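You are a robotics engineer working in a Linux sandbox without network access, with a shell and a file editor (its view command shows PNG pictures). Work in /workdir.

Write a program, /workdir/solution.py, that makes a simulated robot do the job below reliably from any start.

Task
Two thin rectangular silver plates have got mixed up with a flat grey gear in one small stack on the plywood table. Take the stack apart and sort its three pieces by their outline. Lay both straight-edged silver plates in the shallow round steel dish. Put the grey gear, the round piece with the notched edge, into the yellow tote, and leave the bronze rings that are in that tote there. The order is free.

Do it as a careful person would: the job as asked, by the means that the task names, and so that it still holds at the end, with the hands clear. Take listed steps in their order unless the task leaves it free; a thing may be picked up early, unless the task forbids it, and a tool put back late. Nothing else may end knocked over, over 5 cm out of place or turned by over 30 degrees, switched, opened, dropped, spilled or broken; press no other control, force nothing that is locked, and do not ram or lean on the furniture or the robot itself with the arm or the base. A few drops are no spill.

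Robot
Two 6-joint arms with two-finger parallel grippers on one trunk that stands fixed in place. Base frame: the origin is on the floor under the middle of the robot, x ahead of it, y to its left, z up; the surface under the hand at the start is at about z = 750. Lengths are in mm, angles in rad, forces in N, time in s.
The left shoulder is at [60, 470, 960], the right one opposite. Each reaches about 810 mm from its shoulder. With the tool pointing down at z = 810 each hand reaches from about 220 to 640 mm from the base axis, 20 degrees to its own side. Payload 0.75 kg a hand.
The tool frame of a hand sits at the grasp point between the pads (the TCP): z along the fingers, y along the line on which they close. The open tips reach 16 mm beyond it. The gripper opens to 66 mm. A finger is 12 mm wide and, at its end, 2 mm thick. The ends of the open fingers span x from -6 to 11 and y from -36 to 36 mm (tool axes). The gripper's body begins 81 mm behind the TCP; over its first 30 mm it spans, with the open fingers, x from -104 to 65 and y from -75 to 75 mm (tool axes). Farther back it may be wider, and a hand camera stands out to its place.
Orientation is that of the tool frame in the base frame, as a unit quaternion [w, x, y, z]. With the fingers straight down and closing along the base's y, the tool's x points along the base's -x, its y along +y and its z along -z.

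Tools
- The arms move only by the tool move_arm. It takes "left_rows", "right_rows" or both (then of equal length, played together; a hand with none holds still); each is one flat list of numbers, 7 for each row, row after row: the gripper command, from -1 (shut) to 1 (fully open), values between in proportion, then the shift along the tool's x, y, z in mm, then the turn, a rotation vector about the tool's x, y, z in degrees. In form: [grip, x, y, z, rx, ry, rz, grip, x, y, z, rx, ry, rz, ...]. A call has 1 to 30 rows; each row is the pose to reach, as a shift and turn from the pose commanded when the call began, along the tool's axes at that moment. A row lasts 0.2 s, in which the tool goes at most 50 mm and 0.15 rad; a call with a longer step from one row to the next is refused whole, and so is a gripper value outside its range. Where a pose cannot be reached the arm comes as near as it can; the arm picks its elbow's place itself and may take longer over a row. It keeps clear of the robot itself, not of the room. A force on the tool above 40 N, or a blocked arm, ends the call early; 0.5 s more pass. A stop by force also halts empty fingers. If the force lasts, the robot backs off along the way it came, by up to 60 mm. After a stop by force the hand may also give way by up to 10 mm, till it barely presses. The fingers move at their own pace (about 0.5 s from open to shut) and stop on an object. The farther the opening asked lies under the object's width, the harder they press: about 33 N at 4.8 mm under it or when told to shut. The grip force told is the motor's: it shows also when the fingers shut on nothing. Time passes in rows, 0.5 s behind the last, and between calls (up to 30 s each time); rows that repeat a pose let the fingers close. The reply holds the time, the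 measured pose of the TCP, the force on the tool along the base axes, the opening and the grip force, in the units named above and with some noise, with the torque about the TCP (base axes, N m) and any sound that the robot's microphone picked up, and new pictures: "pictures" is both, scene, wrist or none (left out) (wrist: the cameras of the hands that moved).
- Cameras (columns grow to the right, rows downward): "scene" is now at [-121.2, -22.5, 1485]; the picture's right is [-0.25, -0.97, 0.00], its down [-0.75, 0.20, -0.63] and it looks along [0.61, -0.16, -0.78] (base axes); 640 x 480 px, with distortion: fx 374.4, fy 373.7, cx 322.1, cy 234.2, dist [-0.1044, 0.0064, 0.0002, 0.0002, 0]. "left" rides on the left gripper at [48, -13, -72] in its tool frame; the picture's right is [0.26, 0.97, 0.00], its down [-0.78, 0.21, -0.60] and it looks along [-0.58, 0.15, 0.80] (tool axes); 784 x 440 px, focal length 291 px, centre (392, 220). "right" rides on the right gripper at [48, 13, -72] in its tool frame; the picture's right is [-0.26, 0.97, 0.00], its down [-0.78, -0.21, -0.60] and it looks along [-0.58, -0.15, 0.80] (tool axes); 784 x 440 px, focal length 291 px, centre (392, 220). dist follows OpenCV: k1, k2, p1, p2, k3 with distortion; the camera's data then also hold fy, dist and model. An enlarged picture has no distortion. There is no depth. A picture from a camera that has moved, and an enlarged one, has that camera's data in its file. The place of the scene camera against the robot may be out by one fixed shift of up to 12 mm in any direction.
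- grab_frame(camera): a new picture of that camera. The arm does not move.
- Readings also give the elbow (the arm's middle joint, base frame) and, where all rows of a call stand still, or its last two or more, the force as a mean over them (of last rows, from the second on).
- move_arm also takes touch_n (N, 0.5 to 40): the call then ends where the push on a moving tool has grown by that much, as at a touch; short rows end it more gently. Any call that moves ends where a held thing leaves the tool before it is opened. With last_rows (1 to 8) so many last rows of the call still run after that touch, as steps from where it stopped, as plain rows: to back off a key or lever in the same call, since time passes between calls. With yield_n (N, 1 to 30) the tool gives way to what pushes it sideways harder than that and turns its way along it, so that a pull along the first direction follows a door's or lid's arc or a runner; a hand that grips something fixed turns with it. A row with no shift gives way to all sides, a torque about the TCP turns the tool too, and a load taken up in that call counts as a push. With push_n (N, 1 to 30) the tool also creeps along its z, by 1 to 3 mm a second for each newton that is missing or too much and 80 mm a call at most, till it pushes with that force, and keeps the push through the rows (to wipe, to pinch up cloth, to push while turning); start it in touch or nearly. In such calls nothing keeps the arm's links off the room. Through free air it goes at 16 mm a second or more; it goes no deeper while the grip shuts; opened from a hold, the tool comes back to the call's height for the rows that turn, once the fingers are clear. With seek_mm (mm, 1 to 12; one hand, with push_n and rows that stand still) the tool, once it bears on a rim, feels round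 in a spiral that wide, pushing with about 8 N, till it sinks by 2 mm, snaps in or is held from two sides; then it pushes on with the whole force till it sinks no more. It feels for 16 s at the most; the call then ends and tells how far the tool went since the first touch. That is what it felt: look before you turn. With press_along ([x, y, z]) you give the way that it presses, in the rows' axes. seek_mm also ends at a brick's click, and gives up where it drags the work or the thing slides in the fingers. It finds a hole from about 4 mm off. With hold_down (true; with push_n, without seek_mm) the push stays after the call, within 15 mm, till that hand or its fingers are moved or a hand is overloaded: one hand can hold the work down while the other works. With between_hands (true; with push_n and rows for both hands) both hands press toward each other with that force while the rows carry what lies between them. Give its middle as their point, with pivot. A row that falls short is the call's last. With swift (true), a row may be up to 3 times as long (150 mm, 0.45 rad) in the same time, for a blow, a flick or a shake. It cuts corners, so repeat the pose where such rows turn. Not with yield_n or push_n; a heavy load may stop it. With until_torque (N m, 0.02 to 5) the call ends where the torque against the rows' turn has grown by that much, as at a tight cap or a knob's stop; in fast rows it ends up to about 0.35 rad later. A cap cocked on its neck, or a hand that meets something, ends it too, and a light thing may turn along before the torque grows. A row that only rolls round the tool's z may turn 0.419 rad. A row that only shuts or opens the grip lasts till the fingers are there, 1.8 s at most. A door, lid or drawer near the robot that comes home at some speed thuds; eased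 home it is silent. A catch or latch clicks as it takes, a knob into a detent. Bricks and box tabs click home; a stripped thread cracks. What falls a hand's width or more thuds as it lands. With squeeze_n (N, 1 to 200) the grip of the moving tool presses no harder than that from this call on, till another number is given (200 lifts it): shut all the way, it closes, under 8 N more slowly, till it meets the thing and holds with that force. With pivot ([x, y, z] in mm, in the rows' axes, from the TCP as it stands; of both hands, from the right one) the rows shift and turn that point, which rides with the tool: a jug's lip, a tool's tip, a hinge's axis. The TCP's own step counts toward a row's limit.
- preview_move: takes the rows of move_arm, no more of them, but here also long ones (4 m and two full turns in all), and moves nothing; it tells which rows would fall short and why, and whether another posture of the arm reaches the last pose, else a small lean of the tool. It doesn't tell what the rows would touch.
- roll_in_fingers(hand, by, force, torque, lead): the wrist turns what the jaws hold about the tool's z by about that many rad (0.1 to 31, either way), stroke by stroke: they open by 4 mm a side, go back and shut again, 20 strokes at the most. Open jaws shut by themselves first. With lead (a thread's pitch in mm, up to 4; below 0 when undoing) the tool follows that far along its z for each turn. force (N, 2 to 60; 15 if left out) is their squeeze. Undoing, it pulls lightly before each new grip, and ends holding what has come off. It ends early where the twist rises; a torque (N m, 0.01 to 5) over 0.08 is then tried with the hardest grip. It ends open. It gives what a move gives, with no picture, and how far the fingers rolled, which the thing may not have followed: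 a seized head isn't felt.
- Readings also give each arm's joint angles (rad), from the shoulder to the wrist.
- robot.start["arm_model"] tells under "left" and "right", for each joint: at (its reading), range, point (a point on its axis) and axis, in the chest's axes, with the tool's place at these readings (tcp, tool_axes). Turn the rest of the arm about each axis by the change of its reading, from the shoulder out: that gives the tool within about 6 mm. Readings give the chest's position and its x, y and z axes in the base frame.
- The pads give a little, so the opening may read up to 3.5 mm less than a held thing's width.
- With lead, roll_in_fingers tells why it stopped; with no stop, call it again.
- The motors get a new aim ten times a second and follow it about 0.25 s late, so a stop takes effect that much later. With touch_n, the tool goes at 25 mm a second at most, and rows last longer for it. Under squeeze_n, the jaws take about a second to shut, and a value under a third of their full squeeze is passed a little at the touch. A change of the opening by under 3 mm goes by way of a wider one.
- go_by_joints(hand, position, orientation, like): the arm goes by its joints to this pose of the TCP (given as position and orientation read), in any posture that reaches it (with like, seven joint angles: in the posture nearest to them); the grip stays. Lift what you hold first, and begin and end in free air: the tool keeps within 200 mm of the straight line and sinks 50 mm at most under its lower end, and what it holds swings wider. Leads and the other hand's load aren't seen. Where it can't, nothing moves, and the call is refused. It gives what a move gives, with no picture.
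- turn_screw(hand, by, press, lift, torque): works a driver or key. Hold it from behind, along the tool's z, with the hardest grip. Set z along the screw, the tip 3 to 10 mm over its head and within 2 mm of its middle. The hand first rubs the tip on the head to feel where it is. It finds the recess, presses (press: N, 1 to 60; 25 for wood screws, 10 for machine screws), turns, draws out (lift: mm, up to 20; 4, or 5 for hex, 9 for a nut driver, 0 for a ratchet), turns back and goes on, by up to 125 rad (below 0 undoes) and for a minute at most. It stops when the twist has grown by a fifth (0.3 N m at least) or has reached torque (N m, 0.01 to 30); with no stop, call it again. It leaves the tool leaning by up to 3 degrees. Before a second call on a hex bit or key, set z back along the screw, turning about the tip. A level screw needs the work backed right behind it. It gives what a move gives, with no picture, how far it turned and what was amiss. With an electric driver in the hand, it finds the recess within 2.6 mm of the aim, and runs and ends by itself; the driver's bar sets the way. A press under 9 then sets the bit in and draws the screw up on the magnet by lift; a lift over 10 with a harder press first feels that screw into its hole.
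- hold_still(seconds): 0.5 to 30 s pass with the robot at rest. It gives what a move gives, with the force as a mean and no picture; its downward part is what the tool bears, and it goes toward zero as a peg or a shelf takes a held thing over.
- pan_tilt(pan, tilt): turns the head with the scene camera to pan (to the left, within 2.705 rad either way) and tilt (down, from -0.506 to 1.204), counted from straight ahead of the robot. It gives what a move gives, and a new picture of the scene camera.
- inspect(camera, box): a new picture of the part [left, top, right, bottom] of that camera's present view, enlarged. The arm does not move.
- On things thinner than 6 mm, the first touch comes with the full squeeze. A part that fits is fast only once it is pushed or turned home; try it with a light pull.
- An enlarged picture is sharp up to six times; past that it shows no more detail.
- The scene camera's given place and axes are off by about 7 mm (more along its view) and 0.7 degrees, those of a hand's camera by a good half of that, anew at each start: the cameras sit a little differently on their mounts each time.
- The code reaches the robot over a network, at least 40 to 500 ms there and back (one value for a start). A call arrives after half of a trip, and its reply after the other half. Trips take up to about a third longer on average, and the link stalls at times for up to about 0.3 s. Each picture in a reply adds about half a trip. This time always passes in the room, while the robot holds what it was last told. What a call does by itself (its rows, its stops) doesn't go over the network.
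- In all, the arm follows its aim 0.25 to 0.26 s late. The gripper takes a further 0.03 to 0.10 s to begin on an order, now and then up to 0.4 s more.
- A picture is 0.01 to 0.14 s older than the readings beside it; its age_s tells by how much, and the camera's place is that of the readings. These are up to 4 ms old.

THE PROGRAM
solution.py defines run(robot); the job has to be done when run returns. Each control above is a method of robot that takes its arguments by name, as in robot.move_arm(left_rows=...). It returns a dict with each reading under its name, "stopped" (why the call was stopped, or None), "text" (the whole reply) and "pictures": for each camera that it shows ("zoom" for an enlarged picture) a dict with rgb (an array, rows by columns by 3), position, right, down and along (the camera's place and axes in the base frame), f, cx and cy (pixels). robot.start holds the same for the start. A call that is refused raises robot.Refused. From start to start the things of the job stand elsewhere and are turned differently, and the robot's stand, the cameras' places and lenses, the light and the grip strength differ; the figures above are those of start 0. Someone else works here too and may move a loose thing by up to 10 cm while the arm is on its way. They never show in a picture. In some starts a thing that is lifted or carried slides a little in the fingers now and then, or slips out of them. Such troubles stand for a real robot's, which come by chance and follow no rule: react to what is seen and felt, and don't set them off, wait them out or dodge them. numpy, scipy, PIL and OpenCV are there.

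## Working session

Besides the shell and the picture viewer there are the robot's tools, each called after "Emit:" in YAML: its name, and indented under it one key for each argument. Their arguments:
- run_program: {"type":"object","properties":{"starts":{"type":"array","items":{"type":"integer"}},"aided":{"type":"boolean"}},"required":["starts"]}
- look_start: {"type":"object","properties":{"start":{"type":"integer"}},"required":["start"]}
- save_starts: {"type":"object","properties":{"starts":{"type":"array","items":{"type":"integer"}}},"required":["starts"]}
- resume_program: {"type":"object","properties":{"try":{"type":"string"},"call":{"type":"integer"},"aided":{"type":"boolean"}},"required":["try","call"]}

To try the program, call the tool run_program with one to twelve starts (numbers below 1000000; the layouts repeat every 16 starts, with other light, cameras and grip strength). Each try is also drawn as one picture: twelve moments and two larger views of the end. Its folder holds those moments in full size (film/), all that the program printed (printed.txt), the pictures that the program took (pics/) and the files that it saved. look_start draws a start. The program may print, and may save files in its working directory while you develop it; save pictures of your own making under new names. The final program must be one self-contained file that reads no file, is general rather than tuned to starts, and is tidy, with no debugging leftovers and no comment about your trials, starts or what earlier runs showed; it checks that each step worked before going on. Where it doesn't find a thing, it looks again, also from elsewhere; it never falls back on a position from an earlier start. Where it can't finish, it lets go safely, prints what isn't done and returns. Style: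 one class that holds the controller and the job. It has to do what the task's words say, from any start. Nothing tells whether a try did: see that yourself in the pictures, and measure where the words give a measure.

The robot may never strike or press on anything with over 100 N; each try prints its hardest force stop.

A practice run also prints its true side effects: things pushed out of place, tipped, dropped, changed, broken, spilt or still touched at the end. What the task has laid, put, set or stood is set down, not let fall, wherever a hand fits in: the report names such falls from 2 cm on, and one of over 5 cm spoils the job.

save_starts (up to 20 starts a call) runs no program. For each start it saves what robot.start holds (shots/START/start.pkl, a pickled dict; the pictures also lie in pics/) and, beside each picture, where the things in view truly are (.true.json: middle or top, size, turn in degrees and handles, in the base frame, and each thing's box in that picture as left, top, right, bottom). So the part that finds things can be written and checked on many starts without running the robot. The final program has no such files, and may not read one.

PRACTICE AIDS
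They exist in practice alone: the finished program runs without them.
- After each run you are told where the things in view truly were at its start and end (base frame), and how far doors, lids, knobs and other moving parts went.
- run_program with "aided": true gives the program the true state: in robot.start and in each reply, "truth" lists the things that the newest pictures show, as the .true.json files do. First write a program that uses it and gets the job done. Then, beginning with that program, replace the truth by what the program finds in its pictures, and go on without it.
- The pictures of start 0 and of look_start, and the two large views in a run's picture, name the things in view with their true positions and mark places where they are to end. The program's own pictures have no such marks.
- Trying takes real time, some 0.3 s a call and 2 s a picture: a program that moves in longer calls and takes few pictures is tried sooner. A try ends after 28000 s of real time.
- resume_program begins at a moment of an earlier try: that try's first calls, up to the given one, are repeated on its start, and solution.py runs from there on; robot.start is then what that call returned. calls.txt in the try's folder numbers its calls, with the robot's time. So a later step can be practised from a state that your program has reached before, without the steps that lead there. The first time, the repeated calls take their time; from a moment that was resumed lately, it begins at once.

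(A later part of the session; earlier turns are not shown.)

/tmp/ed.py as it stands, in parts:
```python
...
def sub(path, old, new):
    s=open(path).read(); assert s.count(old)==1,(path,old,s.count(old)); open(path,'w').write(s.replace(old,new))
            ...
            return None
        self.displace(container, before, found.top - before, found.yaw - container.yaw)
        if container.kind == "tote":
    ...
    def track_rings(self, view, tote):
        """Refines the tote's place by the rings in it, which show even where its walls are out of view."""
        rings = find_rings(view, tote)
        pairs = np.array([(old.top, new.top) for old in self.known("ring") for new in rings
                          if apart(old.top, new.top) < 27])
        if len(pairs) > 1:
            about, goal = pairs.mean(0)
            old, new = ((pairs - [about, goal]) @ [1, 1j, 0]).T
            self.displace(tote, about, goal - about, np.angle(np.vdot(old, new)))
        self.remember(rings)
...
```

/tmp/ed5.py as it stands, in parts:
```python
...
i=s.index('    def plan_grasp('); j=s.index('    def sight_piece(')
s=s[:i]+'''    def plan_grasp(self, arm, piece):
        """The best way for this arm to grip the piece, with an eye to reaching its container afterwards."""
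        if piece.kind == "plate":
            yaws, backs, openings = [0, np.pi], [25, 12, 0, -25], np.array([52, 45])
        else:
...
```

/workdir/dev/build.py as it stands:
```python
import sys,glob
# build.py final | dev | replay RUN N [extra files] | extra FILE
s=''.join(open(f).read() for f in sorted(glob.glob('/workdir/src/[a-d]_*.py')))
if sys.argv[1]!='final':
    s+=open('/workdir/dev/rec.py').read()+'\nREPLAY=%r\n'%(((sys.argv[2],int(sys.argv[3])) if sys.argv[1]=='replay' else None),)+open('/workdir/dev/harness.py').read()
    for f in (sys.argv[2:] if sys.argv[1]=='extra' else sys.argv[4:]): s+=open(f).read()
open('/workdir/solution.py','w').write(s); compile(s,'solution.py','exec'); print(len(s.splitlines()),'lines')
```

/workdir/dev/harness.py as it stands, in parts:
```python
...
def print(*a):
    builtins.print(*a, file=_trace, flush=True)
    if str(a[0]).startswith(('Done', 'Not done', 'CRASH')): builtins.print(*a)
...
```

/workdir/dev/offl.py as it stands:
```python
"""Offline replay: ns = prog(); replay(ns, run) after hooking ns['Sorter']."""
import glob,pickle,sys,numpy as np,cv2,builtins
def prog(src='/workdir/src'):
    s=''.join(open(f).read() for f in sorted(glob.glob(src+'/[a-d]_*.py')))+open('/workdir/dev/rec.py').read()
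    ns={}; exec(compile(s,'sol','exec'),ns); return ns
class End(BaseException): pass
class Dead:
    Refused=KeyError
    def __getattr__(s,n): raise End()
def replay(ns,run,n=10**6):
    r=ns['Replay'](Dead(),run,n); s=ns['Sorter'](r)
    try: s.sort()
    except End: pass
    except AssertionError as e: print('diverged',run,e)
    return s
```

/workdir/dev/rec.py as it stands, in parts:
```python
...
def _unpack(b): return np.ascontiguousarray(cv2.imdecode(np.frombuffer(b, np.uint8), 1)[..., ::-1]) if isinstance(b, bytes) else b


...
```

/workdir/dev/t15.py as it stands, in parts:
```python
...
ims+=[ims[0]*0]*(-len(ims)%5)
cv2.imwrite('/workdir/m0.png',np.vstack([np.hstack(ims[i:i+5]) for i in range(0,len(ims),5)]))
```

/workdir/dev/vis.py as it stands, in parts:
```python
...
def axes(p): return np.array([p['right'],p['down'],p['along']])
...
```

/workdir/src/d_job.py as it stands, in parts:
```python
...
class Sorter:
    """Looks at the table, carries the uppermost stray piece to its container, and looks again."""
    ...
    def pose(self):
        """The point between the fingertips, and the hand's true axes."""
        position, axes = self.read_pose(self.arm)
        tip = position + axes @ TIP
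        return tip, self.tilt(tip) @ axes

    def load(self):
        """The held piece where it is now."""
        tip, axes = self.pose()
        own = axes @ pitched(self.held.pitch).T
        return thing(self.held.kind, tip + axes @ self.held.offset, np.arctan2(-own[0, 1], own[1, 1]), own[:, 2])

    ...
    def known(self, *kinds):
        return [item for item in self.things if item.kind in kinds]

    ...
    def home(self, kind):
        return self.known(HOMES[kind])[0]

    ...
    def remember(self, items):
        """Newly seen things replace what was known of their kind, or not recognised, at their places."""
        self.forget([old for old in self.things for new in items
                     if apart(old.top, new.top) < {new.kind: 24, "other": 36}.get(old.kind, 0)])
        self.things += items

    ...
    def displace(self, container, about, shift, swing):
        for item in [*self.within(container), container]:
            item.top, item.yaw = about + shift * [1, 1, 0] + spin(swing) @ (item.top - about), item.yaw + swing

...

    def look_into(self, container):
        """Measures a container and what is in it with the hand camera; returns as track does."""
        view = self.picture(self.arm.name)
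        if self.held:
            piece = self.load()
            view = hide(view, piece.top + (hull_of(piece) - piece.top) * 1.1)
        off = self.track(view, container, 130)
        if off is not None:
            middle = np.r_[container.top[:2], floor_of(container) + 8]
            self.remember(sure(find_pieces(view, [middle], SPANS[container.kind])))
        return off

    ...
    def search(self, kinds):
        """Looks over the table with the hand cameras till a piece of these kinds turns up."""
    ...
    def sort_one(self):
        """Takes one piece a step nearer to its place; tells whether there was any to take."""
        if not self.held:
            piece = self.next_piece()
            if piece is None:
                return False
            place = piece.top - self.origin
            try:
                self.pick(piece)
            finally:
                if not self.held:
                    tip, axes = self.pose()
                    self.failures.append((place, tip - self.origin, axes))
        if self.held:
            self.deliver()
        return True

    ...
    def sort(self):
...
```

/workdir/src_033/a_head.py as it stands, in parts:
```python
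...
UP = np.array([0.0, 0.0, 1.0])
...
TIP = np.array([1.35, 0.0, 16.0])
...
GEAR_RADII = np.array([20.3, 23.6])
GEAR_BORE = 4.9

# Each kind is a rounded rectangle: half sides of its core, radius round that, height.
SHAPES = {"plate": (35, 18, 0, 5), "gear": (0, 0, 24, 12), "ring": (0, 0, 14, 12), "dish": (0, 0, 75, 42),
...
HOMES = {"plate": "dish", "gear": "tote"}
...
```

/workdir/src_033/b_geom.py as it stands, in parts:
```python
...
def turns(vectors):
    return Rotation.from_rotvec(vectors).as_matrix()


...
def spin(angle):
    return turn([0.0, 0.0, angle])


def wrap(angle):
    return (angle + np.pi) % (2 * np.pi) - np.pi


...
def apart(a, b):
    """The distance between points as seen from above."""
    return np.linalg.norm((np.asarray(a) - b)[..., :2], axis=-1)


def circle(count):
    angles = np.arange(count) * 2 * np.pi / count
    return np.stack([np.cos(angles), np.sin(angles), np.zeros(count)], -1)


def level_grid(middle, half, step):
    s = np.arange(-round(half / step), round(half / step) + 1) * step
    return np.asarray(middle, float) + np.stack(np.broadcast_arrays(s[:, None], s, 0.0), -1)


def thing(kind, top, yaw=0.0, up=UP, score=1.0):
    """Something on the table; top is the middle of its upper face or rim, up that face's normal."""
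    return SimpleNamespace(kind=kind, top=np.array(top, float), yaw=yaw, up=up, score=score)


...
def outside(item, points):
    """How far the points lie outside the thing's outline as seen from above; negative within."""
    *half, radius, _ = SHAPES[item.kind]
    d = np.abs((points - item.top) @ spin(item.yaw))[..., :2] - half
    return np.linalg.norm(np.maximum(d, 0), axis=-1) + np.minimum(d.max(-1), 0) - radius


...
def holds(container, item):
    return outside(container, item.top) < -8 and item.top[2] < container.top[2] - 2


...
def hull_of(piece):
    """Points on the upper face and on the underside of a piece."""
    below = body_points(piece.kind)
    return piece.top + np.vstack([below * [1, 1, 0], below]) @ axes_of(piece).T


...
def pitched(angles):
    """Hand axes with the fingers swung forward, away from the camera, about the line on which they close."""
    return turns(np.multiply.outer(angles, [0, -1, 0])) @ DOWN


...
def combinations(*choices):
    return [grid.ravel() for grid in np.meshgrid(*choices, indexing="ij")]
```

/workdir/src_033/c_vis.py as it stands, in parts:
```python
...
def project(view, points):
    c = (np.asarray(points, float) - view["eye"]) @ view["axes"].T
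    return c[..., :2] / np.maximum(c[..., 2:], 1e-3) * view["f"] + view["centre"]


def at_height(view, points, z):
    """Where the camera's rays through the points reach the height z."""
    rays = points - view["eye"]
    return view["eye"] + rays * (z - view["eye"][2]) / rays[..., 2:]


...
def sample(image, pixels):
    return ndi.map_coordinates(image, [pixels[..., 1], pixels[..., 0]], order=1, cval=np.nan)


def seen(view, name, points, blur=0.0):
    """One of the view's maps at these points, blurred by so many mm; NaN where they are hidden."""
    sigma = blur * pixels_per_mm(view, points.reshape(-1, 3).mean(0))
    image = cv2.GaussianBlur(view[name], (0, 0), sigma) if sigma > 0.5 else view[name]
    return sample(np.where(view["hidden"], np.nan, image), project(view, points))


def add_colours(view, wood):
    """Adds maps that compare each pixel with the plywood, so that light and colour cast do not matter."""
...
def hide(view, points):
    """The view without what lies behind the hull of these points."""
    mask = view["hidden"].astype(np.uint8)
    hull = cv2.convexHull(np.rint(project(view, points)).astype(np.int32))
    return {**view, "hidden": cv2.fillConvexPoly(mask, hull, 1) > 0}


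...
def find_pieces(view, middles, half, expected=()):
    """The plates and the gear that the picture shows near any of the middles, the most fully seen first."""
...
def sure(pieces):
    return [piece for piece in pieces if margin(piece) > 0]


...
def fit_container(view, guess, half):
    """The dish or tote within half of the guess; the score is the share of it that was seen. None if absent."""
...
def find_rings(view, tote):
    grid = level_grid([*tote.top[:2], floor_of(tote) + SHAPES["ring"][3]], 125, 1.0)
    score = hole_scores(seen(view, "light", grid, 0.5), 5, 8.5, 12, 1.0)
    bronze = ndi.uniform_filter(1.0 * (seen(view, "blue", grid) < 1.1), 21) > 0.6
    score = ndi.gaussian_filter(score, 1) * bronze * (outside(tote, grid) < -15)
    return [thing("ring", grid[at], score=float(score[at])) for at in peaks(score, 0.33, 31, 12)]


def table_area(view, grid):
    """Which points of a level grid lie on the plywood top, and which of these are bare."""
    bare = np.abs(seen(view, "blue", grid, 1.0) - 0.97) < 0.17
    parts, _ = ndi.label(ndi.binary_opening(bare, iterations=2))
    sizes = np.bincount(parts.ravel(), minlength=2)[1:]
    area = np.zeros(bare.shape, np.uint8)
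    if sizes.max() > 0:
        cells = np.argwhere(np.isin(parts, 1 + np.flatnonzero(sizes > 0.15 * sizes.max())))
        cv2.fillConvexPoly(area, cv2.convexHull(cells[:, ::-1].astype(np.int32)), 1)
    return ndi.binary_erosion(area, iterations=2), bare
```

```bash
cd /workdir; ls runs/*/log.pkl | sed 's/_start.*//' | uniq -c | tr '\n' ' '; ls shots | tr '\n' ' '; ls shots/0 shots/0/pics; python3 -c "
import json;d=json.load(open([f for f in __import__('glob').glob('shots/0/pics/*scene*.true.json')][0]));print(str(d)[:900])"; nproc
```

```text
      1 runs/002       1 runs/003       1 runs/004       1 runs/005       2 runs/006       5 runs/007       1 runs/008       2 runs/009       8 runs/012      12 runs/013       8 runs/014      12 runs/015       8 runs/016       4 runs/017      12 runs/018       1 runs/019       1 runs/025       8 runs/026      12 runs/027       8 runs/030       6 runs/031       6 runs/032       6 runs/033       6 runs/034       4 runs/036 0 1 10 11 12 13 14 15 2 3 4 5 6 7 8 9 shots/0:
pics
start.pkl

shots/0/pics:
000_left.json
000_left.png
000_left.true.json
000_right.json
000_right.png
000_right.true.json
000_scene.json
000_scene.png
000_scene.true.json
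{'time_s': 0.0, 'things': [{'name': 'lot plate', 'centre': [290.0, -50.0, 769.0], 'size': [70.0, 36.0, 5.0], 'yaw': 0.0, 'tilt': 0, 'foot_top_z': [767.0, 772.0], 'box': [278, 285, 301, 317]}, {'name': 'steel parts dish', 'centre': [430.0, 30.0, 771.0], 'size': [150.0, 146.0, 42.0], 'yaw': 0.0, 'tilt': 0, 'foot_top_z': [750.0, 792.0], 'box': [210, 227, 274, 283]}, {'name': 'spur gear', 'centre': [290.0, -50.0, 761.0], 'size': [48.0, 48.0, 12.0], 'yaw': 0.0, 'tilt': 0, 'foot_top_z': [755.0, 767.0], 'box': [278, 293, 301, 310]}, {'name': 'odd parts tote', 'centre': [498.0, -182.0, 775.0], 'size': [150.0, 200.0, 50.0], 'yaw': -147.0, 'tilt': 0, 'foot_top_z': [750.0, 800.0], 'box': [275, 178, 370, 260]}, {'name': 'lot plate', 'centre': [290.0, -50.0, 752.0], 'size': [70.0, 36.0, 5.0], 'yaw': 0.0, 'tilt': 0, 'foot_top_z': [750.0, 755.0], 'box': [284, 313, 302, 320]}, {'name': 'bronze bush', 'c
2
```

```bash
cd /workdir; cat > /tmp/mk.py <<'E'
import sys,re,os; sys.path.insert(0,'/workdir/dev')
from offl import *
ns=prog(); globals().update({k:v for k,v in ns.items() if not k.startswith('__')})
num=r'-?\d+\.?\d*'
def vec(s): return np.array([float(x) for x in re.findall(num,s)])
data=[]
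for d in sorted(glob.glob('runs/0[1-3][0-9]_*/log.pkl')):
    run=d.split('/')[1]
    if run[:3] not in ('013','015','018','027','036','034','033'): continue
    start,log,views=pickle.load(open(d,'rb')); tr=open(f'runs/{run}/trace.txt',errors='ignore').read().splitlines()
    rings=None; sv=None; held=None; mounts={}; last=0; wood=None
    for l in tr:
        m=re.match(r'\s*\S+ #(\d+) (\w+) (.*)',l)
        if not m: continue
        n,name,rest=int(m[1]),m[2],m[3]
        if name=='survey':
            t=re.search(r'<tote \[([^\]]*)\] y(-?\d+)',rest); sv=(n,thing('tote',vec(t[1]),np.radians(float(t[2]))))
        if name=='measure_load': v=vec(rest.split('None')[1]); held=(v[:3],np.radians(v[3]))
        if name=='calibrate': mounts[log[n-1][1]['camera']]=vec(rest.split('None')[1])[:3]
        if name=='look_into' and rest.startswith('[<tote'):
            ts=re.findall(r'<tote \[([^\]]*)\] y(-?\d+)',rest); before,after=[thing('tote',vec(a),np.radians(float(b))) for a,b in ts]
            vs=[v for t,v,k in views if t=='look_into' and k==n]
            if not vs: continue
            ov=max(k for t,v,k in views if t=='overview' and k<=sv[0])
            s=[v for t,v,k in views if t=='survey' and ov<k<=sv[0]][1]
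            o=[v for t,v,k in views if t=='overview' and k==ov][0]
            w=add_colours({**o,'rgb':_unpack(o['rgb'])} if False else {**o,'rgb':ns['_unpack'](o['rgb'])},None)['wood']
            s=add_colours({**s,'rgb':ns['_unpack'](s['rgb'])},w); rs=find_rings(s,sv[1])
            hand=log[n-1][1]['camera']; S=Sorter(SimpleNamespace(start=start)); arm=[a for a in S.arms if a.name==hand][0]
            v=vs[0]; axes=v['axes'].T@arm.sight; tip=v['eye']-axes@(arm.eye+mounts.get(hand,0)-TIP)
            own=axes@pitched(held[1]).T; g=thing('gear',tip+axes@held[0],0,own[:,2])
            hv=[x for t,x,k in views if t=='hand_pieces' and k<n and log[k-1][1]['camera']==hand]
            hw=add_colours({**hv[0],'rgb':ns['_unpack'](hv[0]['rgb'])},None)['wood']
            data.append(dict(run=run,n=n,view=v,wood=hw,gear=g,tip=tip,axes=axes,scene=sv[1],rings=np.array([r.top for r in rs]),before=before,after=after))
    print(run,len(data),flush=True)
pickle.dump(data,open('/tmp/tote.pkl','wb'))
E
python3 /tmp/mk.py | tail -3
cat > /tmp/t2.py <<'E'
import sys,json; sys.path.insert(0,'/workdir/dev')
from offl import *
np.set_printoptions(precision=1,suppress=True,linewidth=200)
data=pickle.load(open('/tmp/tote.pkl','rb')); done=set(); R=[]
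for d in data:
    if d['run'] in done: continue
    done.add(d['run']); k=int(d['run'].split('start')[1])%16
    T={tuple(t['centre'][:2]) for c in ('scene','left','right') for t in json.load(open(f'/workdir/shots/{k}/pics/000_{c}.true.json'))['things'] if t['name']=='bronze bush'}
    T=np.array(list(T))@[1,1j]; M=d['rings']@[1,1j,0]
    if len(T)<6: continue
    M0=M-M.mean()+T.mean(); t=T[np.abs(M0[:,None]-T).argmin(1)]
    a,b=M-M.mean(),t-t.mean(); c=np.vdot(a,b)/np.vdot(a,a); e=np.abs(a*c/abs(c)-b)
    R.append((len(M),abs(c),np.degrees(np.angle(c)),e.max(),e.mean()))
R=np.array(R); np.set_printoptions(precision=3); print(len(R),np.bincount(R[:,0].astype(int))); print(np.percentile(R,[0,10,50,90,100],axis=0))
E
python3 /tmp/t2.py
```

```text
Traceback (most recent call last):
  File "/tmp/mk.py", line 18, in <module>
    if name=='measure_load': v=vec(rest.split('None')[1]); held=(v[:3],np.radians(v[3]))
                                   ~~~~~~~~~~~~~~~~~~^^^
IndexError: list index out of range
Traceback (most recent call last):
  File "/tmp/t2.py", line 4, in <module>
    data=pickle.load(open('/tmp/tote.pkl','rb')); done=set(); R=[]
                     ~~~~^^^^^^^^^^^^^^^^^^^^^^
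FileNotFoundError: [Errno 2] No such file or directory: '/tmp/tote.pkl'
```

```bash
cd /workdir; grep -ah ' measure_load' runs/013_start100/trace.txt | head -3; grep -ah ' calibrate' runs/013_start100/trace.txt | head -2; grep -ah ' look_into .<tote' runs/013_start100/trace.txt | head -2; sed -i "s/v=vec(rest.split('None')\[1\]); held/v=vec(re.split('None|True|False',rest)[1]); held/; s/vec(rest.split('None')\[1\])\[:3\]/vec(re.split('None|True|False',rest)[1])[:3]/" /tmp/mk.py; python3 /tmp/mk.py | tail -3; python3 /tmp/t2.py
```

```text
  30.0 #21 measure_load [] -> True [-24.5   0.6  -9.7] 0
  37.1 #24 measure_load [] -> True [-24.7   0.4  -9.4] 0
  80.1 #53 measure_load [] -> True [-0.5 -0.1 -7.7] 10
  17.3 #12 calibrate [] -> None [ 2.3  3.2 -3.5] True
  67.0 #44 calibrate [] -> None [-1.4 -6.  -3.4] True
  87.8 #57 look_into [<tote [ 368.9 -115.2  800. ] y18 t0 s1.11>] -> 1.1 <tote [ 367.8 -114.9  800. ] y15 t0 s1.11>[] rings 6
  93.8 #59 look_into [<tote [ 367.8 -114.9  800. ] y15 t0 s1.11>] -> 0.7 <tote [ 367.6 -115.6  800. ] y16 t0 s1.11>[] rings 6Traceback (most recent call last):
  File "/tmp/mk.py", line 33, in <module>
    hw=add_colours({**hv[0],'rgb':ns['_unpack'](hv[0]['rgb'])},None)['wood']
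                      ~~^^^
IndexError: list index out of range
Traceback (most recent call last):
  File "/tmp/t2.py", line 4, in <module>
    data=pickle.load(open('/tmp/tote.pkl','rb')); done=set(); R=[]
                     ~~~~^^^^^^^^^^^^^^^^^^^^^^
FileNotFoundError: [Errno 2] No such file or directory: '/tmp/tote.pkl'
```

```bash
cd /workdir; sed -i "s/if t=='hand_pieces' and k<n and log\[k-1\]\[1\]\['camera'\]==hand/if t in('hand_pieces','sight_piece') and k<n and log[k-1][1].get('camera')==hand/" /tmp/mk.py; python3 /tmp/mk.py | tail -3; python3 /tmp/t2.py
```

```text
036_start179 167
036_start181 171
036_start182 173
64 [ 0  0  0  0  0  0 64]
[[ 6.     0.969 -0.899  0.505  0.355]
 [ 6.     0.983 -0.654  0.726  0.455]
 [ 6.     0.997 -0.024  1.196  0.725]
 [ 6.     1.015  0.801  1.788  1.088]
 [ 6.     1.028  1.407  2.34   1.766]]
```

```bash
cd /workdir; cat > /tmp/al.py <<'E'
import sys,json; sys.path.insert(0,'/workdir/dev')
from offl import *
ns=prog(); globals().update({k:v for k,v in ns.items() if not k.startswith('__')})
np.set_printoptions(precision=1,suppress=True,linewidth=200)
data=pickle.load(open('/tmp/tote.pkl','rb'))
def getview(d):
    v=add_colours({**d['view'],'rgb':ns['_unpack'](d['view']['rgb'])},d['wood']); g=d['gear']
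    return hide(v,g.top+(hull_of(g)-g.top)*1.1)
def template(d,tote):
    r=tote.top+(d['rings']-d['scene'].top)@spin(tote.yaw-d['scene'].yaw).T
    return r
def draw(v,rings,txt,col=(0,0,255),im=None):
    if im is None: im=v['rgb'][...,::-1].copy(); im[v['hidden']]//=2
    for p in rings:
        for r in (7,13.5):
            pts=p+circle(40)*r
            if (((pts-v['eye'])@v['axes'][2])>5).all(): cv2.polylines(im,[np.int32(project(v,pts)*4)],True,col,1,cv2.LINE_AA,2)
    cv2.putText(im,txt,(5,300),0,0.7,(0,255,0),2); return im
def sheet(ims,cols=3,f=0.8,out='/workdir/m0.png'):
    ims=[cv2.resize(i[:310],None,fx=f,fy=f,interpolation=cv2.INTER_AREA) for i in ims]
    while len(ims)%cols: ims.append(ims[0]*0)
    cv2.imwrite(out,np.vstack([np.hstack(ims[k:k+cols]) for k in range(0,len(ims),cols)]))
E
cat > /tmp/t3.py <<'E'
exec(open('/tmp/al.py').read())
P=[];O=[]
for d in data[::3]:
    v=getview(d)
    for r in find_rings(v,d['after']):
        rad=np.arange(0,20,0.25); pts=r.top+circle(48)[:,None]*rad[:,None]
        p=np.log(seen(v,'light',pts,0.3)+0.05)
        if np.isfinite(p).all(): P.append(np.tanh(np.gradient(p,0.25,axis=1)/0.1))
    if len(O)<12:
        g=level_grid([*d['after'].top[:2],766],110,0.8); O.append(np.nan_to_num(seen(v,'light',g,0.3)))
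P=np.array(P); print(len(P)); np.set_printoptions(precision=2)
for r,a,b in list(zip(rad,P.mean((0,1)),np.abs(P).mean((0,1))))[16:68:2]: print(r,round(a,2),round(b,2),end=' | ')
cv2.imwrite('/workdir/m0.png',np.clip(np.vstack([np.hstack(O[k:k+6]) for k in (0,6)])*140,0,255))
E
python3 /tmp/t3.py
```

```text
37
4.0 0.27 0.5 | 4.5 0.37 0.54 | 5.0 0.47 0.6 | 5.5 0.61 0.68 | 6.0 0.75 0.79 | 6.5 0.87 0.89 | 7.0 0.92 0.94 | 7.5 0.93 0.95 | 8.0 0.86 0.91 | 8.5 0.57 0.74 | 9.0 0.23 0.54 | 9.5 0.03 0.38 | 10.0 -0.06 0.3 | 10.5 -0.11 0.31 | 11.0 -0.14 0.38 | 11.5 -0.16 0.5 | 12.0 -0.24 0.63 | 12.5 -0.42 0.73 | 13.0 -0.64 0.8 | 13.5 -0.73 0.82 | 14.0 -0.62 0.75 | 14.5 -0.43 0.61 | 15.0 -0.24 0.5 | 15.5 -0.1 0.44 | 16.0 -0.0 0.41 | 16.5 0.08 0.39 | [ WARN:0@4.304] global loadsave.cpp:1063 imwrite_ Unsupported depth image for selected encoder is fallbacked to CV_8U.
```

View /workdir/m0.png

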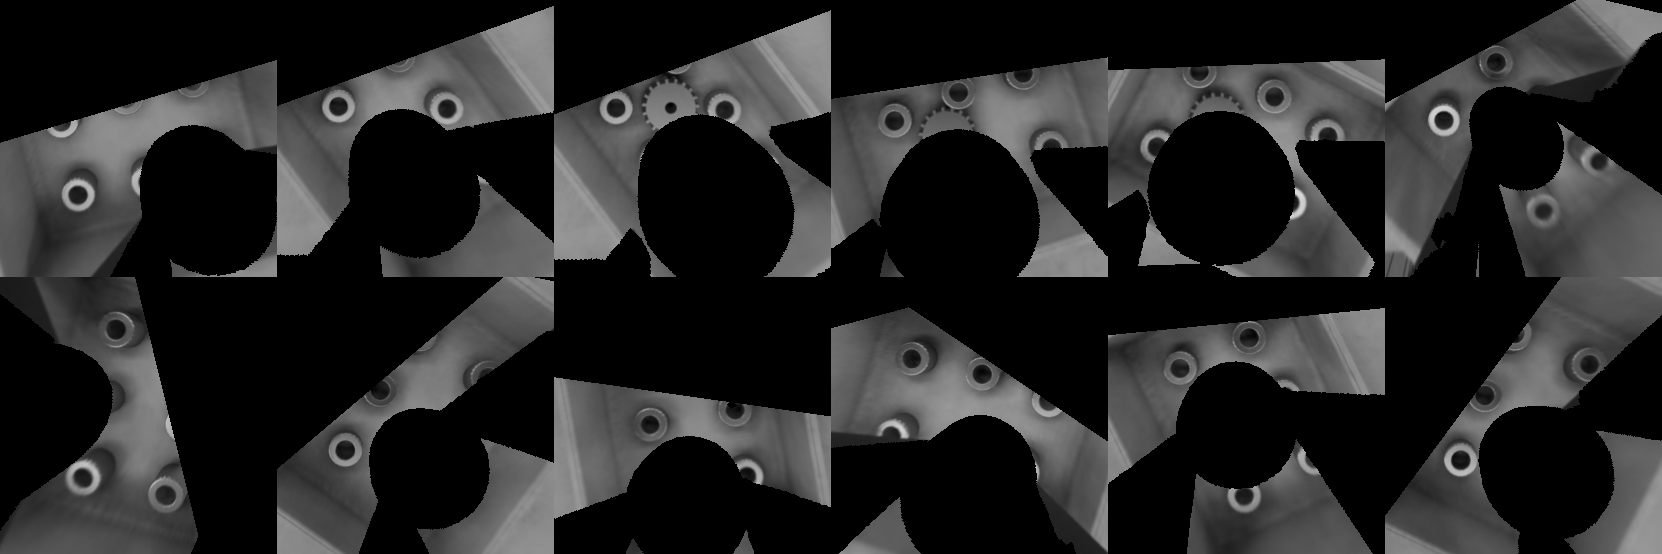

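```bash
cd /workdir; cat > /tmp/fit.py <<'E'
RING_RADII = np.array([7.2, 13.4])
def ring_edges(view, grid):
    """For each point of a level grid of 1 mm, how much of a ring's bore and outline shows round it."""
    slopes = np.nan_to_num(np.gradient(np.log(seen(view, "light", grid, 0.4) + 0.05)))
    slopes /= np.sqrt(np.sum(slopes ** 2, 0) + 0.1 ** 2)
    offsets = level_grid([0, 0, 0], 17, 1.0)
    radius = np.maximum(apart(offsets, 0), 1)
    bore, outline = (np.exp(-(radius - r) ** 2 / 1.5) for r in RING_RADII)
    weight = (0.6 * bore / bore.sum() - 0.4 * outline / outline.sum()) / radius
    return sum(cv2.filter2D(slopes[k], -1, weight * offsets[..., k]) for k in (0, 1))

def fit_rings(view, tops, about):
    """The shift, and the turn about a point, that lay known rings on what shows of them; None if too little does."""
    grid = level_grid(tops.mean(0), 130, 1.0)
    edges = np.maximum(ring_edges(view, grid) - 0.1, 0)
    def merit(x):
        moved = about + x[:, None, :3] + (tops - about) @ turns(np.outer(x[:, 3], UP)).transpose(0, 2, 1)
        cells = at_height(view, moved, grid[0, 0, 2]) - grid[0, 0]
        return np.nan_to_num(sample(edges, cells[..., 1::-1]))
    x = np.zeros(4); 
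    for steps,count in (([1.5,1.5,3,0.025],[14,14,2,9]),([0.5,0.5,1,0.008],[4,4,4,4])):
        xs = x + np.stack(combinations(*[np.arange(-n,n+1)*s for s,n in zip(steps,count)]),-1)
        m = merit(xs); tot = m.sum(1) - PRI*np.sum((xs / [20,20,5,0.15])**2,1)
        k=tot.argmax(); x=xs[k]
        if steps[0]>1:
            far=apart(xs,x)>8; second=tot[far].max(); first=tot[k]
    return x, m[k], first, second
PRI=0.05
E
cat > /tmp/t4.py <<'E'
exec(open('/tmp/al.py').read()); exec(open('/tmp/fit.py').read()); import time
out=[]
for i,d in enumerate(data):
    v=getview(d); b=d['before']; t=b
    if d['tip'][2]>b.top[2]:
        f=fit_container(v,b,130)
        if f is None: continue
        t=thing('tote',np.r_[f.top[:2],b.top[2]],f.yaw)
    tops=template(d,t); about=np.r_[d['tip'][:2],tops[0,2]]; t0=time.time()
    x,m,a,s=fit_rings(v,tops,about)
    new=about+x[:3]+(tops-about)@spin(x[3]).T
    out.append(dict(i=i,x=x,m=m,a=a,s=s,tops=tops,new=new,yaw=t.yaw+x[3]-d['scene'].yaw))
print('time',time.time()-t0)
pickle.dump(out,open('/tmp/o4.pkl','wb'))
A=np.array([[*o['x'][:3],np.degrees(o['x'][3]),np.degrees(wrap(2*o['yaw'])/2),o['m'].sum(),np.sort(o['m'])[-2],o['a']-o['s']] for o in out]); np.set_printoptions(precision=2)
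print(len(A)); print(np.percentile(A,[0,2,10,50,90,98,100],axis=0))
w=np.argsort(A[:,-1])[:12]
sheet([draw(getview(data[out[k]['i']]),out[k]['new'],f"{data[out[k]['i']]['run']} #{data[out[k]['i']]['n']} {A[k,:4].round(0)} {A[k,5:].round(2)}") for k in w])
E
python3 /tmp/t4.py
```

```text
time 0.06310510635375977
173
[[-23.    -5.    -8.   -12.89  -5.04   0.59   0.13   0.17]
 [ -3.84  -4.    -6.56  -6.45  -4.47   0.94   0.17   0.22]
 [ -1.    -2.    -4.8   -1.89  -2.58   1.1    0.28   0.36]
 [  2.5    0.    -1.     0.     0.92   1.47   0.49   0.7 ]
 [ 10.4    5.5    4.     1.43   3.11   2.08   0.66   1.1 ]
 [ 14.28   6.78   5.     2.86   6.52   2.34   0.69   1.32]
 [ 18.5   20.     6.     4.3    7.     2.66   0.72   1.4 ]]
```

View /workdir/m0.png

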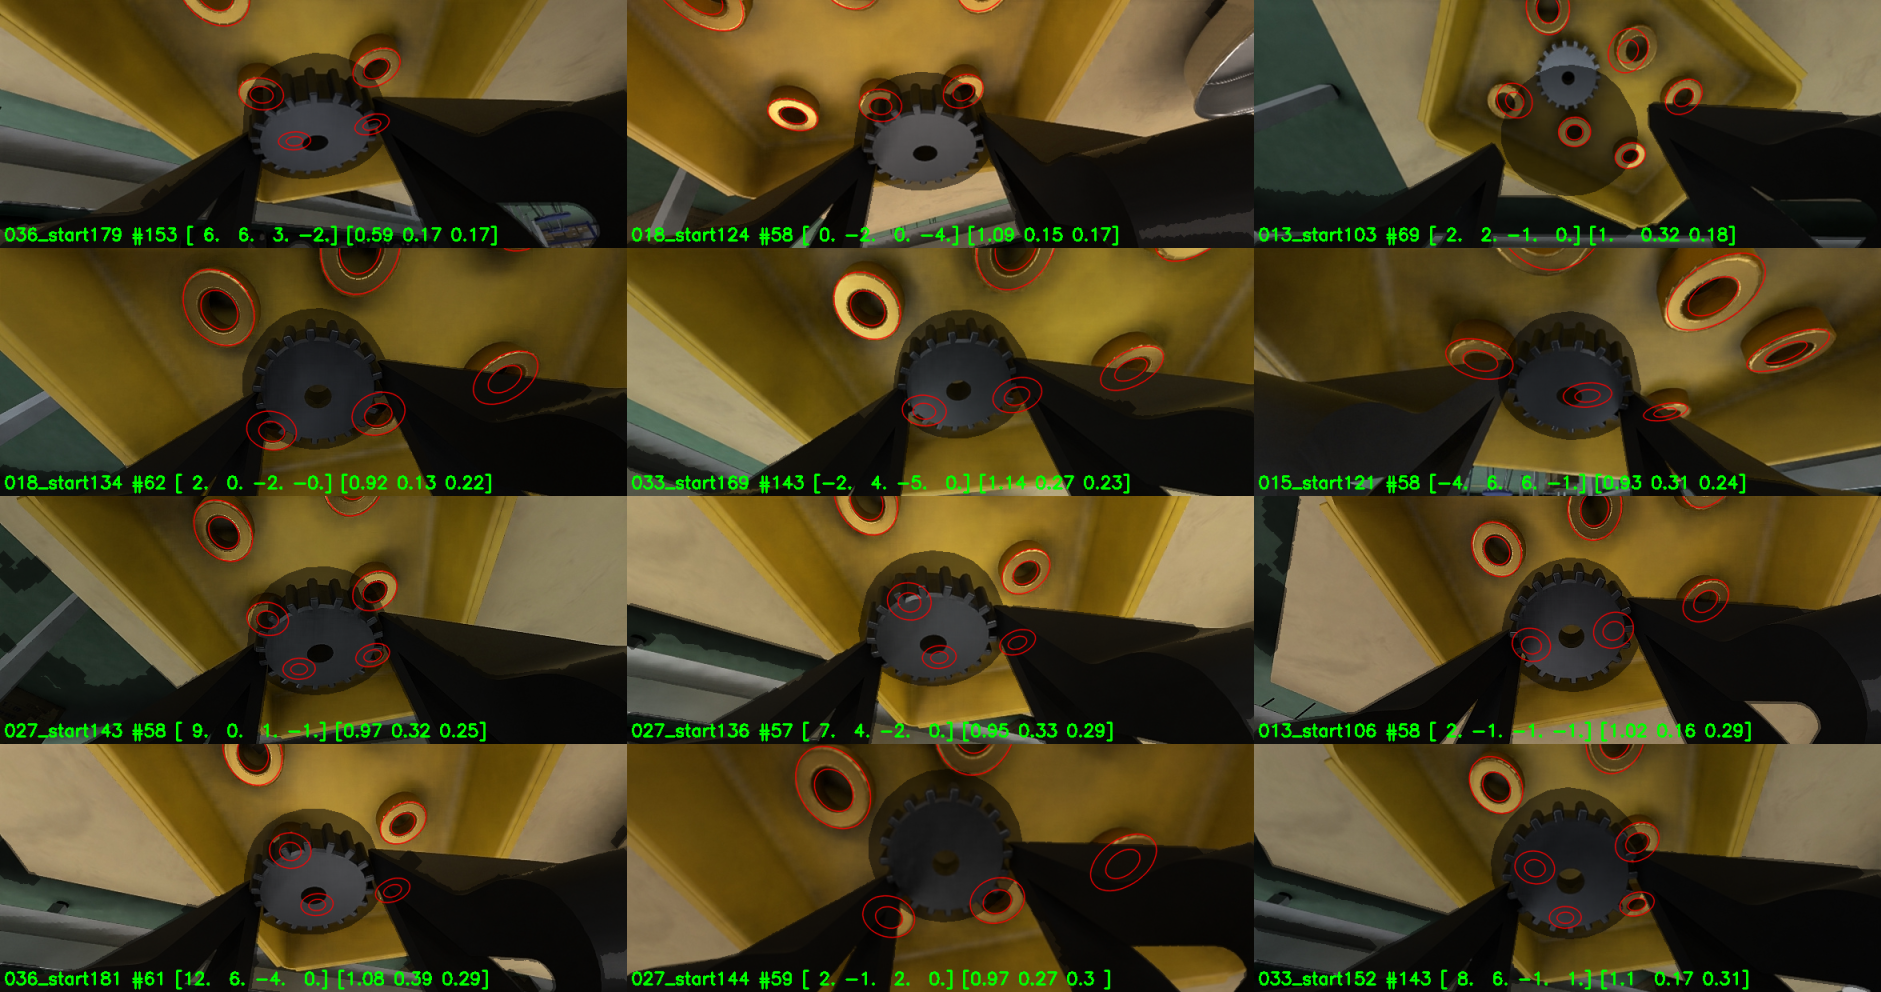

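```bash
cd /workdir; cat > /tmp/t5.py <<'E'
exec(open('/tmp/al.py').read()); exec(open('/tmp/fit.py').read()); import re,os
num=r'-?\d+\.?\d*'
def vec(s): return np.array([float(x) for x in re.findall(num,s)])
out=pickle.load(open('/tmp/o4.pkl','rb'))
if not os.path.exists('/tmp/after.pkl'):
  AF={}
  for o in out:
    d=data[o['i']]
    if d['tip'][2]>795: continue
    tr=open(f"runs/{d['run']}/trace.txt",errors='ignore').read().splitlines(); top=None
    for l in tr:
        m=re.match(r'\s*\S+ #(\d+) (\w+) (.*)',l)
        if not m or int(m[1])<=d['n']: continue
        if m[2]=='hand_pieces' and top is None and int(m[1])<d['n']+18: top=vec(m[3])[:3]
        if m[2]=='survey': n=int(m[1]); t=re.search(r'<tote \[([^\]]*)\] y(-?\d+)',m[3]); tote=thing('tote',vec(t[1]),np.radians(float(t[2]))); break
    if top is None: continue
    start,log,views=pickle.load(open(f"runs/{d['run']}/log.pkl",'rb'))
    ov=max(k for t,v,k in views if t=='overview' and k<=n); s=[v for t,v,k in views if t=='survey' and ov<k<=n][1]; oo=[v for t,v,k in views if t=='overview' and k==ov][0]
    w=add_colours({**oo,'rgb':ns['_unpack'](oo['rgb'])},None)['wood']; s=add_colours({**s,'rgb':ns['_unpack'](s['rgb'])},w)
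    g=[p for p in sure(find_pieces(s,[np.r_[tote.top[:2],762]],88)) if p.kind=='gear']
    if g: AF[o['i']]=(top,at_height(s,g[0].top,766),np.degrees(np.arccos(g[0].up[2])))
  pickle.dump(AF,open('/tmp/after.pkl','wb'))
AF=pickle.load(open('/tmp/after.pkl','rb')); R=[]
for o in out:
    if o['i'] not in AF: continue
    d=data[o['i']]; top,g,tl=AF[o['i']]; z=[1,1j,0]
    def pred(rings):
        a,b=d['rings']@z,rings@z; c=np.vdot(a-a.mean(),b-b.mean()); c/=abs(c)
        e=(b.mean()+c*(g@z-a.mean()))-top@z; fw=-d['axes'][:,0]@z; e/=fw/abs(fw); return [e.real,e.imag]
    gap=apart(d['rings'],g).min()-38
    R.append([*pred(template(d,d['after'])),*pred(o['new']),o['x'][2],top[2]-o['tops'][0,2],gap,np.degrees(np.arccos(-d['axes'][2,2]))])
R=np.array(R); np.set_printoptions(precision=2); print(len(R)); print('old ahead, side; new ahead, side; dz fit; dz touch; gap; tilt'); print(R.mean(0)); print(R.std(0)); print(np.percentile(R,[0,10,50,90,100],axis=0)); print(np.corrcoef(R.T)[[0,2,4]])
E
python3 /tmp/t5.py
```

```text
52
old ahead, side; new ahead, side; dz fit; dz touch; gap; tilt
[-0.1   1.03  0.94  0.36 -0.62  3.08  1.94   nan]
[4.07 2.55 1.26 1.44 3.   3.64 2.49  nan]
[[-10.3   -3.37  -1.59  -2.81  -7.    -2.2   -5.77    nan]
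 [ -5.02  -1.84  -0.8   -1.12  -4.    -0.29  -1.11    nan]
 [  0.03   0.84   1.07   0.32  -1.     2.15   2.52    nan]
 [  5.8    3.2    2.36   2.09   4.     8.02   4.57    nan]
 [ 10.05  13.38   3.7    6.35   6.    15.2    6.27    nan]]
[[ 1.   -0.22  0.24 -0.05  0.81  0.71 -0.49   nan]
 [ 0.24 -0.02  1.   -0.06 -0.17  0.23 -0.15   nan]
 [ 0.81 -0.02 -0.17  0.09  1.    0.74 -0.55   nan]]/tmp/t5.py:31: RuntimeWarning: invalid value encountered in arccos
  R.append([*pred(template(d,d['after'])),*pred(o['new']),o['x'][2],top[2]-o['tops'][0,2],gap,np.degrees(np.arccos(-d['axes'][2,2]))])
```

```bash
cd /workdir; cat > /tmp/e40.py <<'E'
exec(open('/tmp/ed.py').read().split("sub(A,")[0])
sub(A,"GEAR_BORE = 4.9\n","GEAR_BORE = 4.9\nRING_RADII = (7.2, 13.4)\n")
sub(C,'''def table_area(view, grid):''','''def ring_edges(view, grid):
    """For each point of a level grid of 1 mm, how much of a ring's bore and outline shows round it."""
    slopes = np.nan_to_num(np.gradient(np.log(seen(view, "light", grid, 0.4) + 0.05)))
    slopes /= np.sqrt(np.sum(slopes ** 2, 0) + 0.01)
    offsets = level_grid([0, 0, 0], 17, 1.0)
    radius = np.maximum(apart(offsets, 0), 1)
    bore, outline = (np.exp(-(radius - edge) ** 2 / 1.5) for edge in RING_RADII)
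    weight = (0.6 * bore / bore.sum() - 0.4 * outline / outline.sum()) / radius
    return sum(cv2.filter2D(slopes[k], -1, weight * offsets[..., k]) for k in (0, 1))


def fit_rings(view, tote, tops, about):
    """The shift and the turn about a point that lay known rings on what shows of them; None if too little does."""
    grid = level_grid(tops.mean(0), 130, 1.0)
    in_sight = outside(tote, at_height(view, grid, tote.top[2])) < 0
    edges = np.maximum(ring_edges(view, grid) - 0.1, 0) * in_sight
    x = np.zeros(4)
    for steps, counts in (([1.5, 1.5, 3, 0.025], [16, 16, 2, 9]), ([0.5, 0.5, 1, 0.008], [4, 4, 4, 4])):
        trials = x + np.stack(combinations(*[np.arange(-n, n + 1) for n in counts]), -1) * steps
        moved = about + trials[:, None, :3] + (tops - about) @ turns(np.outer(-trials[:, 3], UP))
        shown = np.nan_to_num(sample(edges, (at_height(view, moved, grid[0, 0, 2]) - grid[0, 0])[..., 1::-1]))
        best = np.argmax(shown.sum(1) - 0.05 * np.sum((trials / [20, 20, 5, 0.15]) ** 2, 1))
        x = trials[best]
    return (x[:3], x[3]) if shown[best].sum() > 0.55 and np.sum(shown[best] > 0.1) > 1 else None


def table_area(view, grid):''')
sub(D,"about + shift * [1, 1, 0] + spin(swing) @ (item.top - about)","about + shift + spin(swing) @ (item.top - about)")
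sub(D,"self.displace(container, before, found.top - before, found.yaw - container.yaw)","self.displace(container, before, (found.top - before) * [1, 1, 0], found.yaw - container.yaw)")
s=open(D).read(); a=s.index('        """Refines the tote\'s place by the rings'); b=s.index('    def look_into')
s=s[:a]+'''        """Refines the tote's place and height by the rings in it, which show even where its walls are out of view."""
        tops, about = np.array([ring.top for ring in self.known("ring")]), self.pose()[0]
        fit = fit_rings(view, tote, tops, about) if len(tops) > 1 else None
        if fit:
            self.displace(tote, about, *fit)
        self.remember([ring for ring in find_rings(view, tote) if all(apart(top, ring.top) > 27 for top in tops)])

'''+s[b:]; open(D,'w').write(s)
sub(D,'''            place = piece.top - self.origin
            try:''','''            if holds(self.home(piece.kind), piece):
                print(f"The {piece.kind} fell into the {HOMES[piece.kind]}; it is taken up to be laid down properly.")
            place = piece.top - self.origin
            try:''')
E
python3 /tmp/e40.py; python3 dev/build.py dev; awk 'length>120' src/*.py
cat > /tmp/t6.py <<'E'
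exec(open('/tmp/al.py').read()); import time
old={o['i']:o for o in pickle.load(open('/tmp/o4.pkl','rb'))}; R=[]; none=[]
for i,d in enumerate(data):
    v=getview(d); o=old[i]; b=d['before']; t=b
    if d['tip'][2]>b.top[2]:
        f=fit_container(v,b,130); t=thing('tote',np.r_[f.top[:2],b.top[2]],f.yaw)
    r=fit_rings(v,t,o['tops'],d['tip'])
    if r is None: none.append((d['run'],d['n'])); continue
    new=d['tip']+r[0]+(o['tops']-d['tip'])@spin(r[1]).T
    t2=thing('tote',d['tip']+r[0]+spin(r[1])@(t.top-d['tip']),t.yaw+r[1])
    extra=[g for g in find_rings(v,t2) if apart(new,g.top).min()>27]
    R.append([np.linalg.norm(new-o['new'],axis=1).max(),len(extra)])
print(none,np.percentile(R,[50,90,98,100],axis=0))
E
python3 /tmp/t6.py
```

```text
1481 lines
[] [[0.  0. ]
 [0.  0. ]
 [0.  0. ]
 [2.1 0. ]]
```

```bash
cd /workdir; cat > /tmp/t7.py <<'E'
exec(open('/tmp/al.py').read()); import re
num=r'-?\d+\.?\d*'
def vec(s): return np.array([float(x) for x in re.findall(num,s)])
U=ns['_unpack']; ims=[]; N=0; R=[]
for f in sorted(glob.glob('runs/0[1-3][0-9]_*/log.pkl')):
    run=f.split('/')[1]
    ds=[d for d in data if d['run']==run]
    if not ds: continue
    start,log,views=pickle.load(open(f,'rb')); d=ds[0]
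    for tag,v,k in views:
        if tag!='track_neighbours' or outside(d['scene'],at_height(v,v['eye']+v['axes'][2],760))>110: continue
        v=add_colours({**v,'rgb':U(v['rgb'])},d['wood']); t=fit_container(v,d['scene'],40)
        if t is None: continue
        N+=1; t.top[2]=800; tops=template(d,t); about=at_height(v,v['eye']+v['axes'][2],800)
        r=fit_rings(v,t,tops,about)
        if r is None: continue
        R.append([*r[0],np.degrees(r[1])])
        ims.append(draw(v,about+r[0]+(tops-about)@spin(r[1]).T,f"{run} #{k} {r[0].round(0)} {np.degrees(r[1]):.0f}"))
print(N,len(ims)); R=np.array(R); print(R); w=np.argsort(-np.linalg.norm(R,axis=1))[:12]; sheet([ims[k] for k in w])
E
python3 /tmp/t7.py
```

```text
23 10
[[ -1.5  -8.   -6.    2.4]
 [  4.   -2.5  -3.    0.5]
 [  9.5  -4.5  -3.   -1. ]
 [  6.   -4.   -3.   -0.5]
 [ -2.5  -2.5   0.    0.5]
 [  3.5   0.    1.   -0.5]
 [-10.   -6.5  -4.    1.4]
 [  5.5  -1.5  -5.    1.4]
 [ -4.5 -22.    2.   -1.4]
 [  2.5  -4.    3.    0.5]]
```

View /workdir/m0.png

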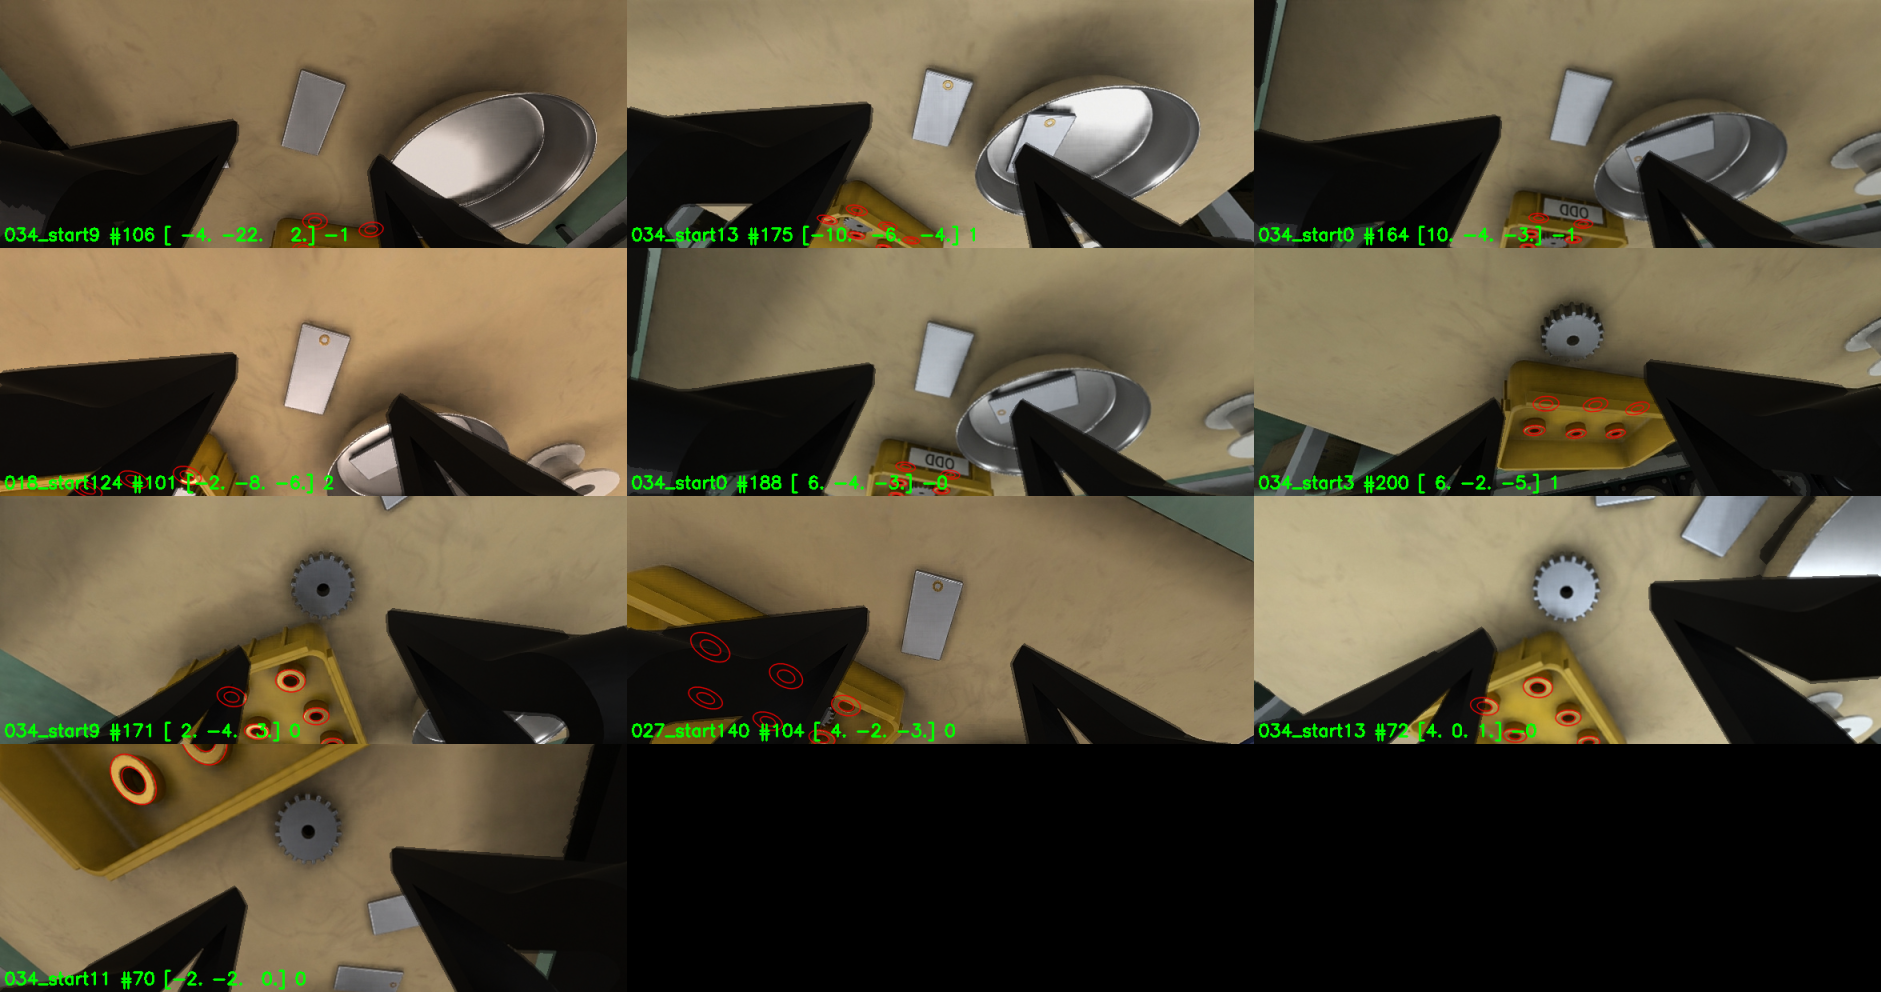

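```bash
cd /workdir; sed -i 's/sheet(\[ims\[k\] for k in w\])/cv2.imwrite("m0.png",np.vstack([np.hstack([ims[k] for k in w[:2]]),np.hstack([ims[k] for k in w[2:4]])]))/' /tmp/t7.py; python3 /tmp/t7.py >/dev/null
```

```text
(no output)
```

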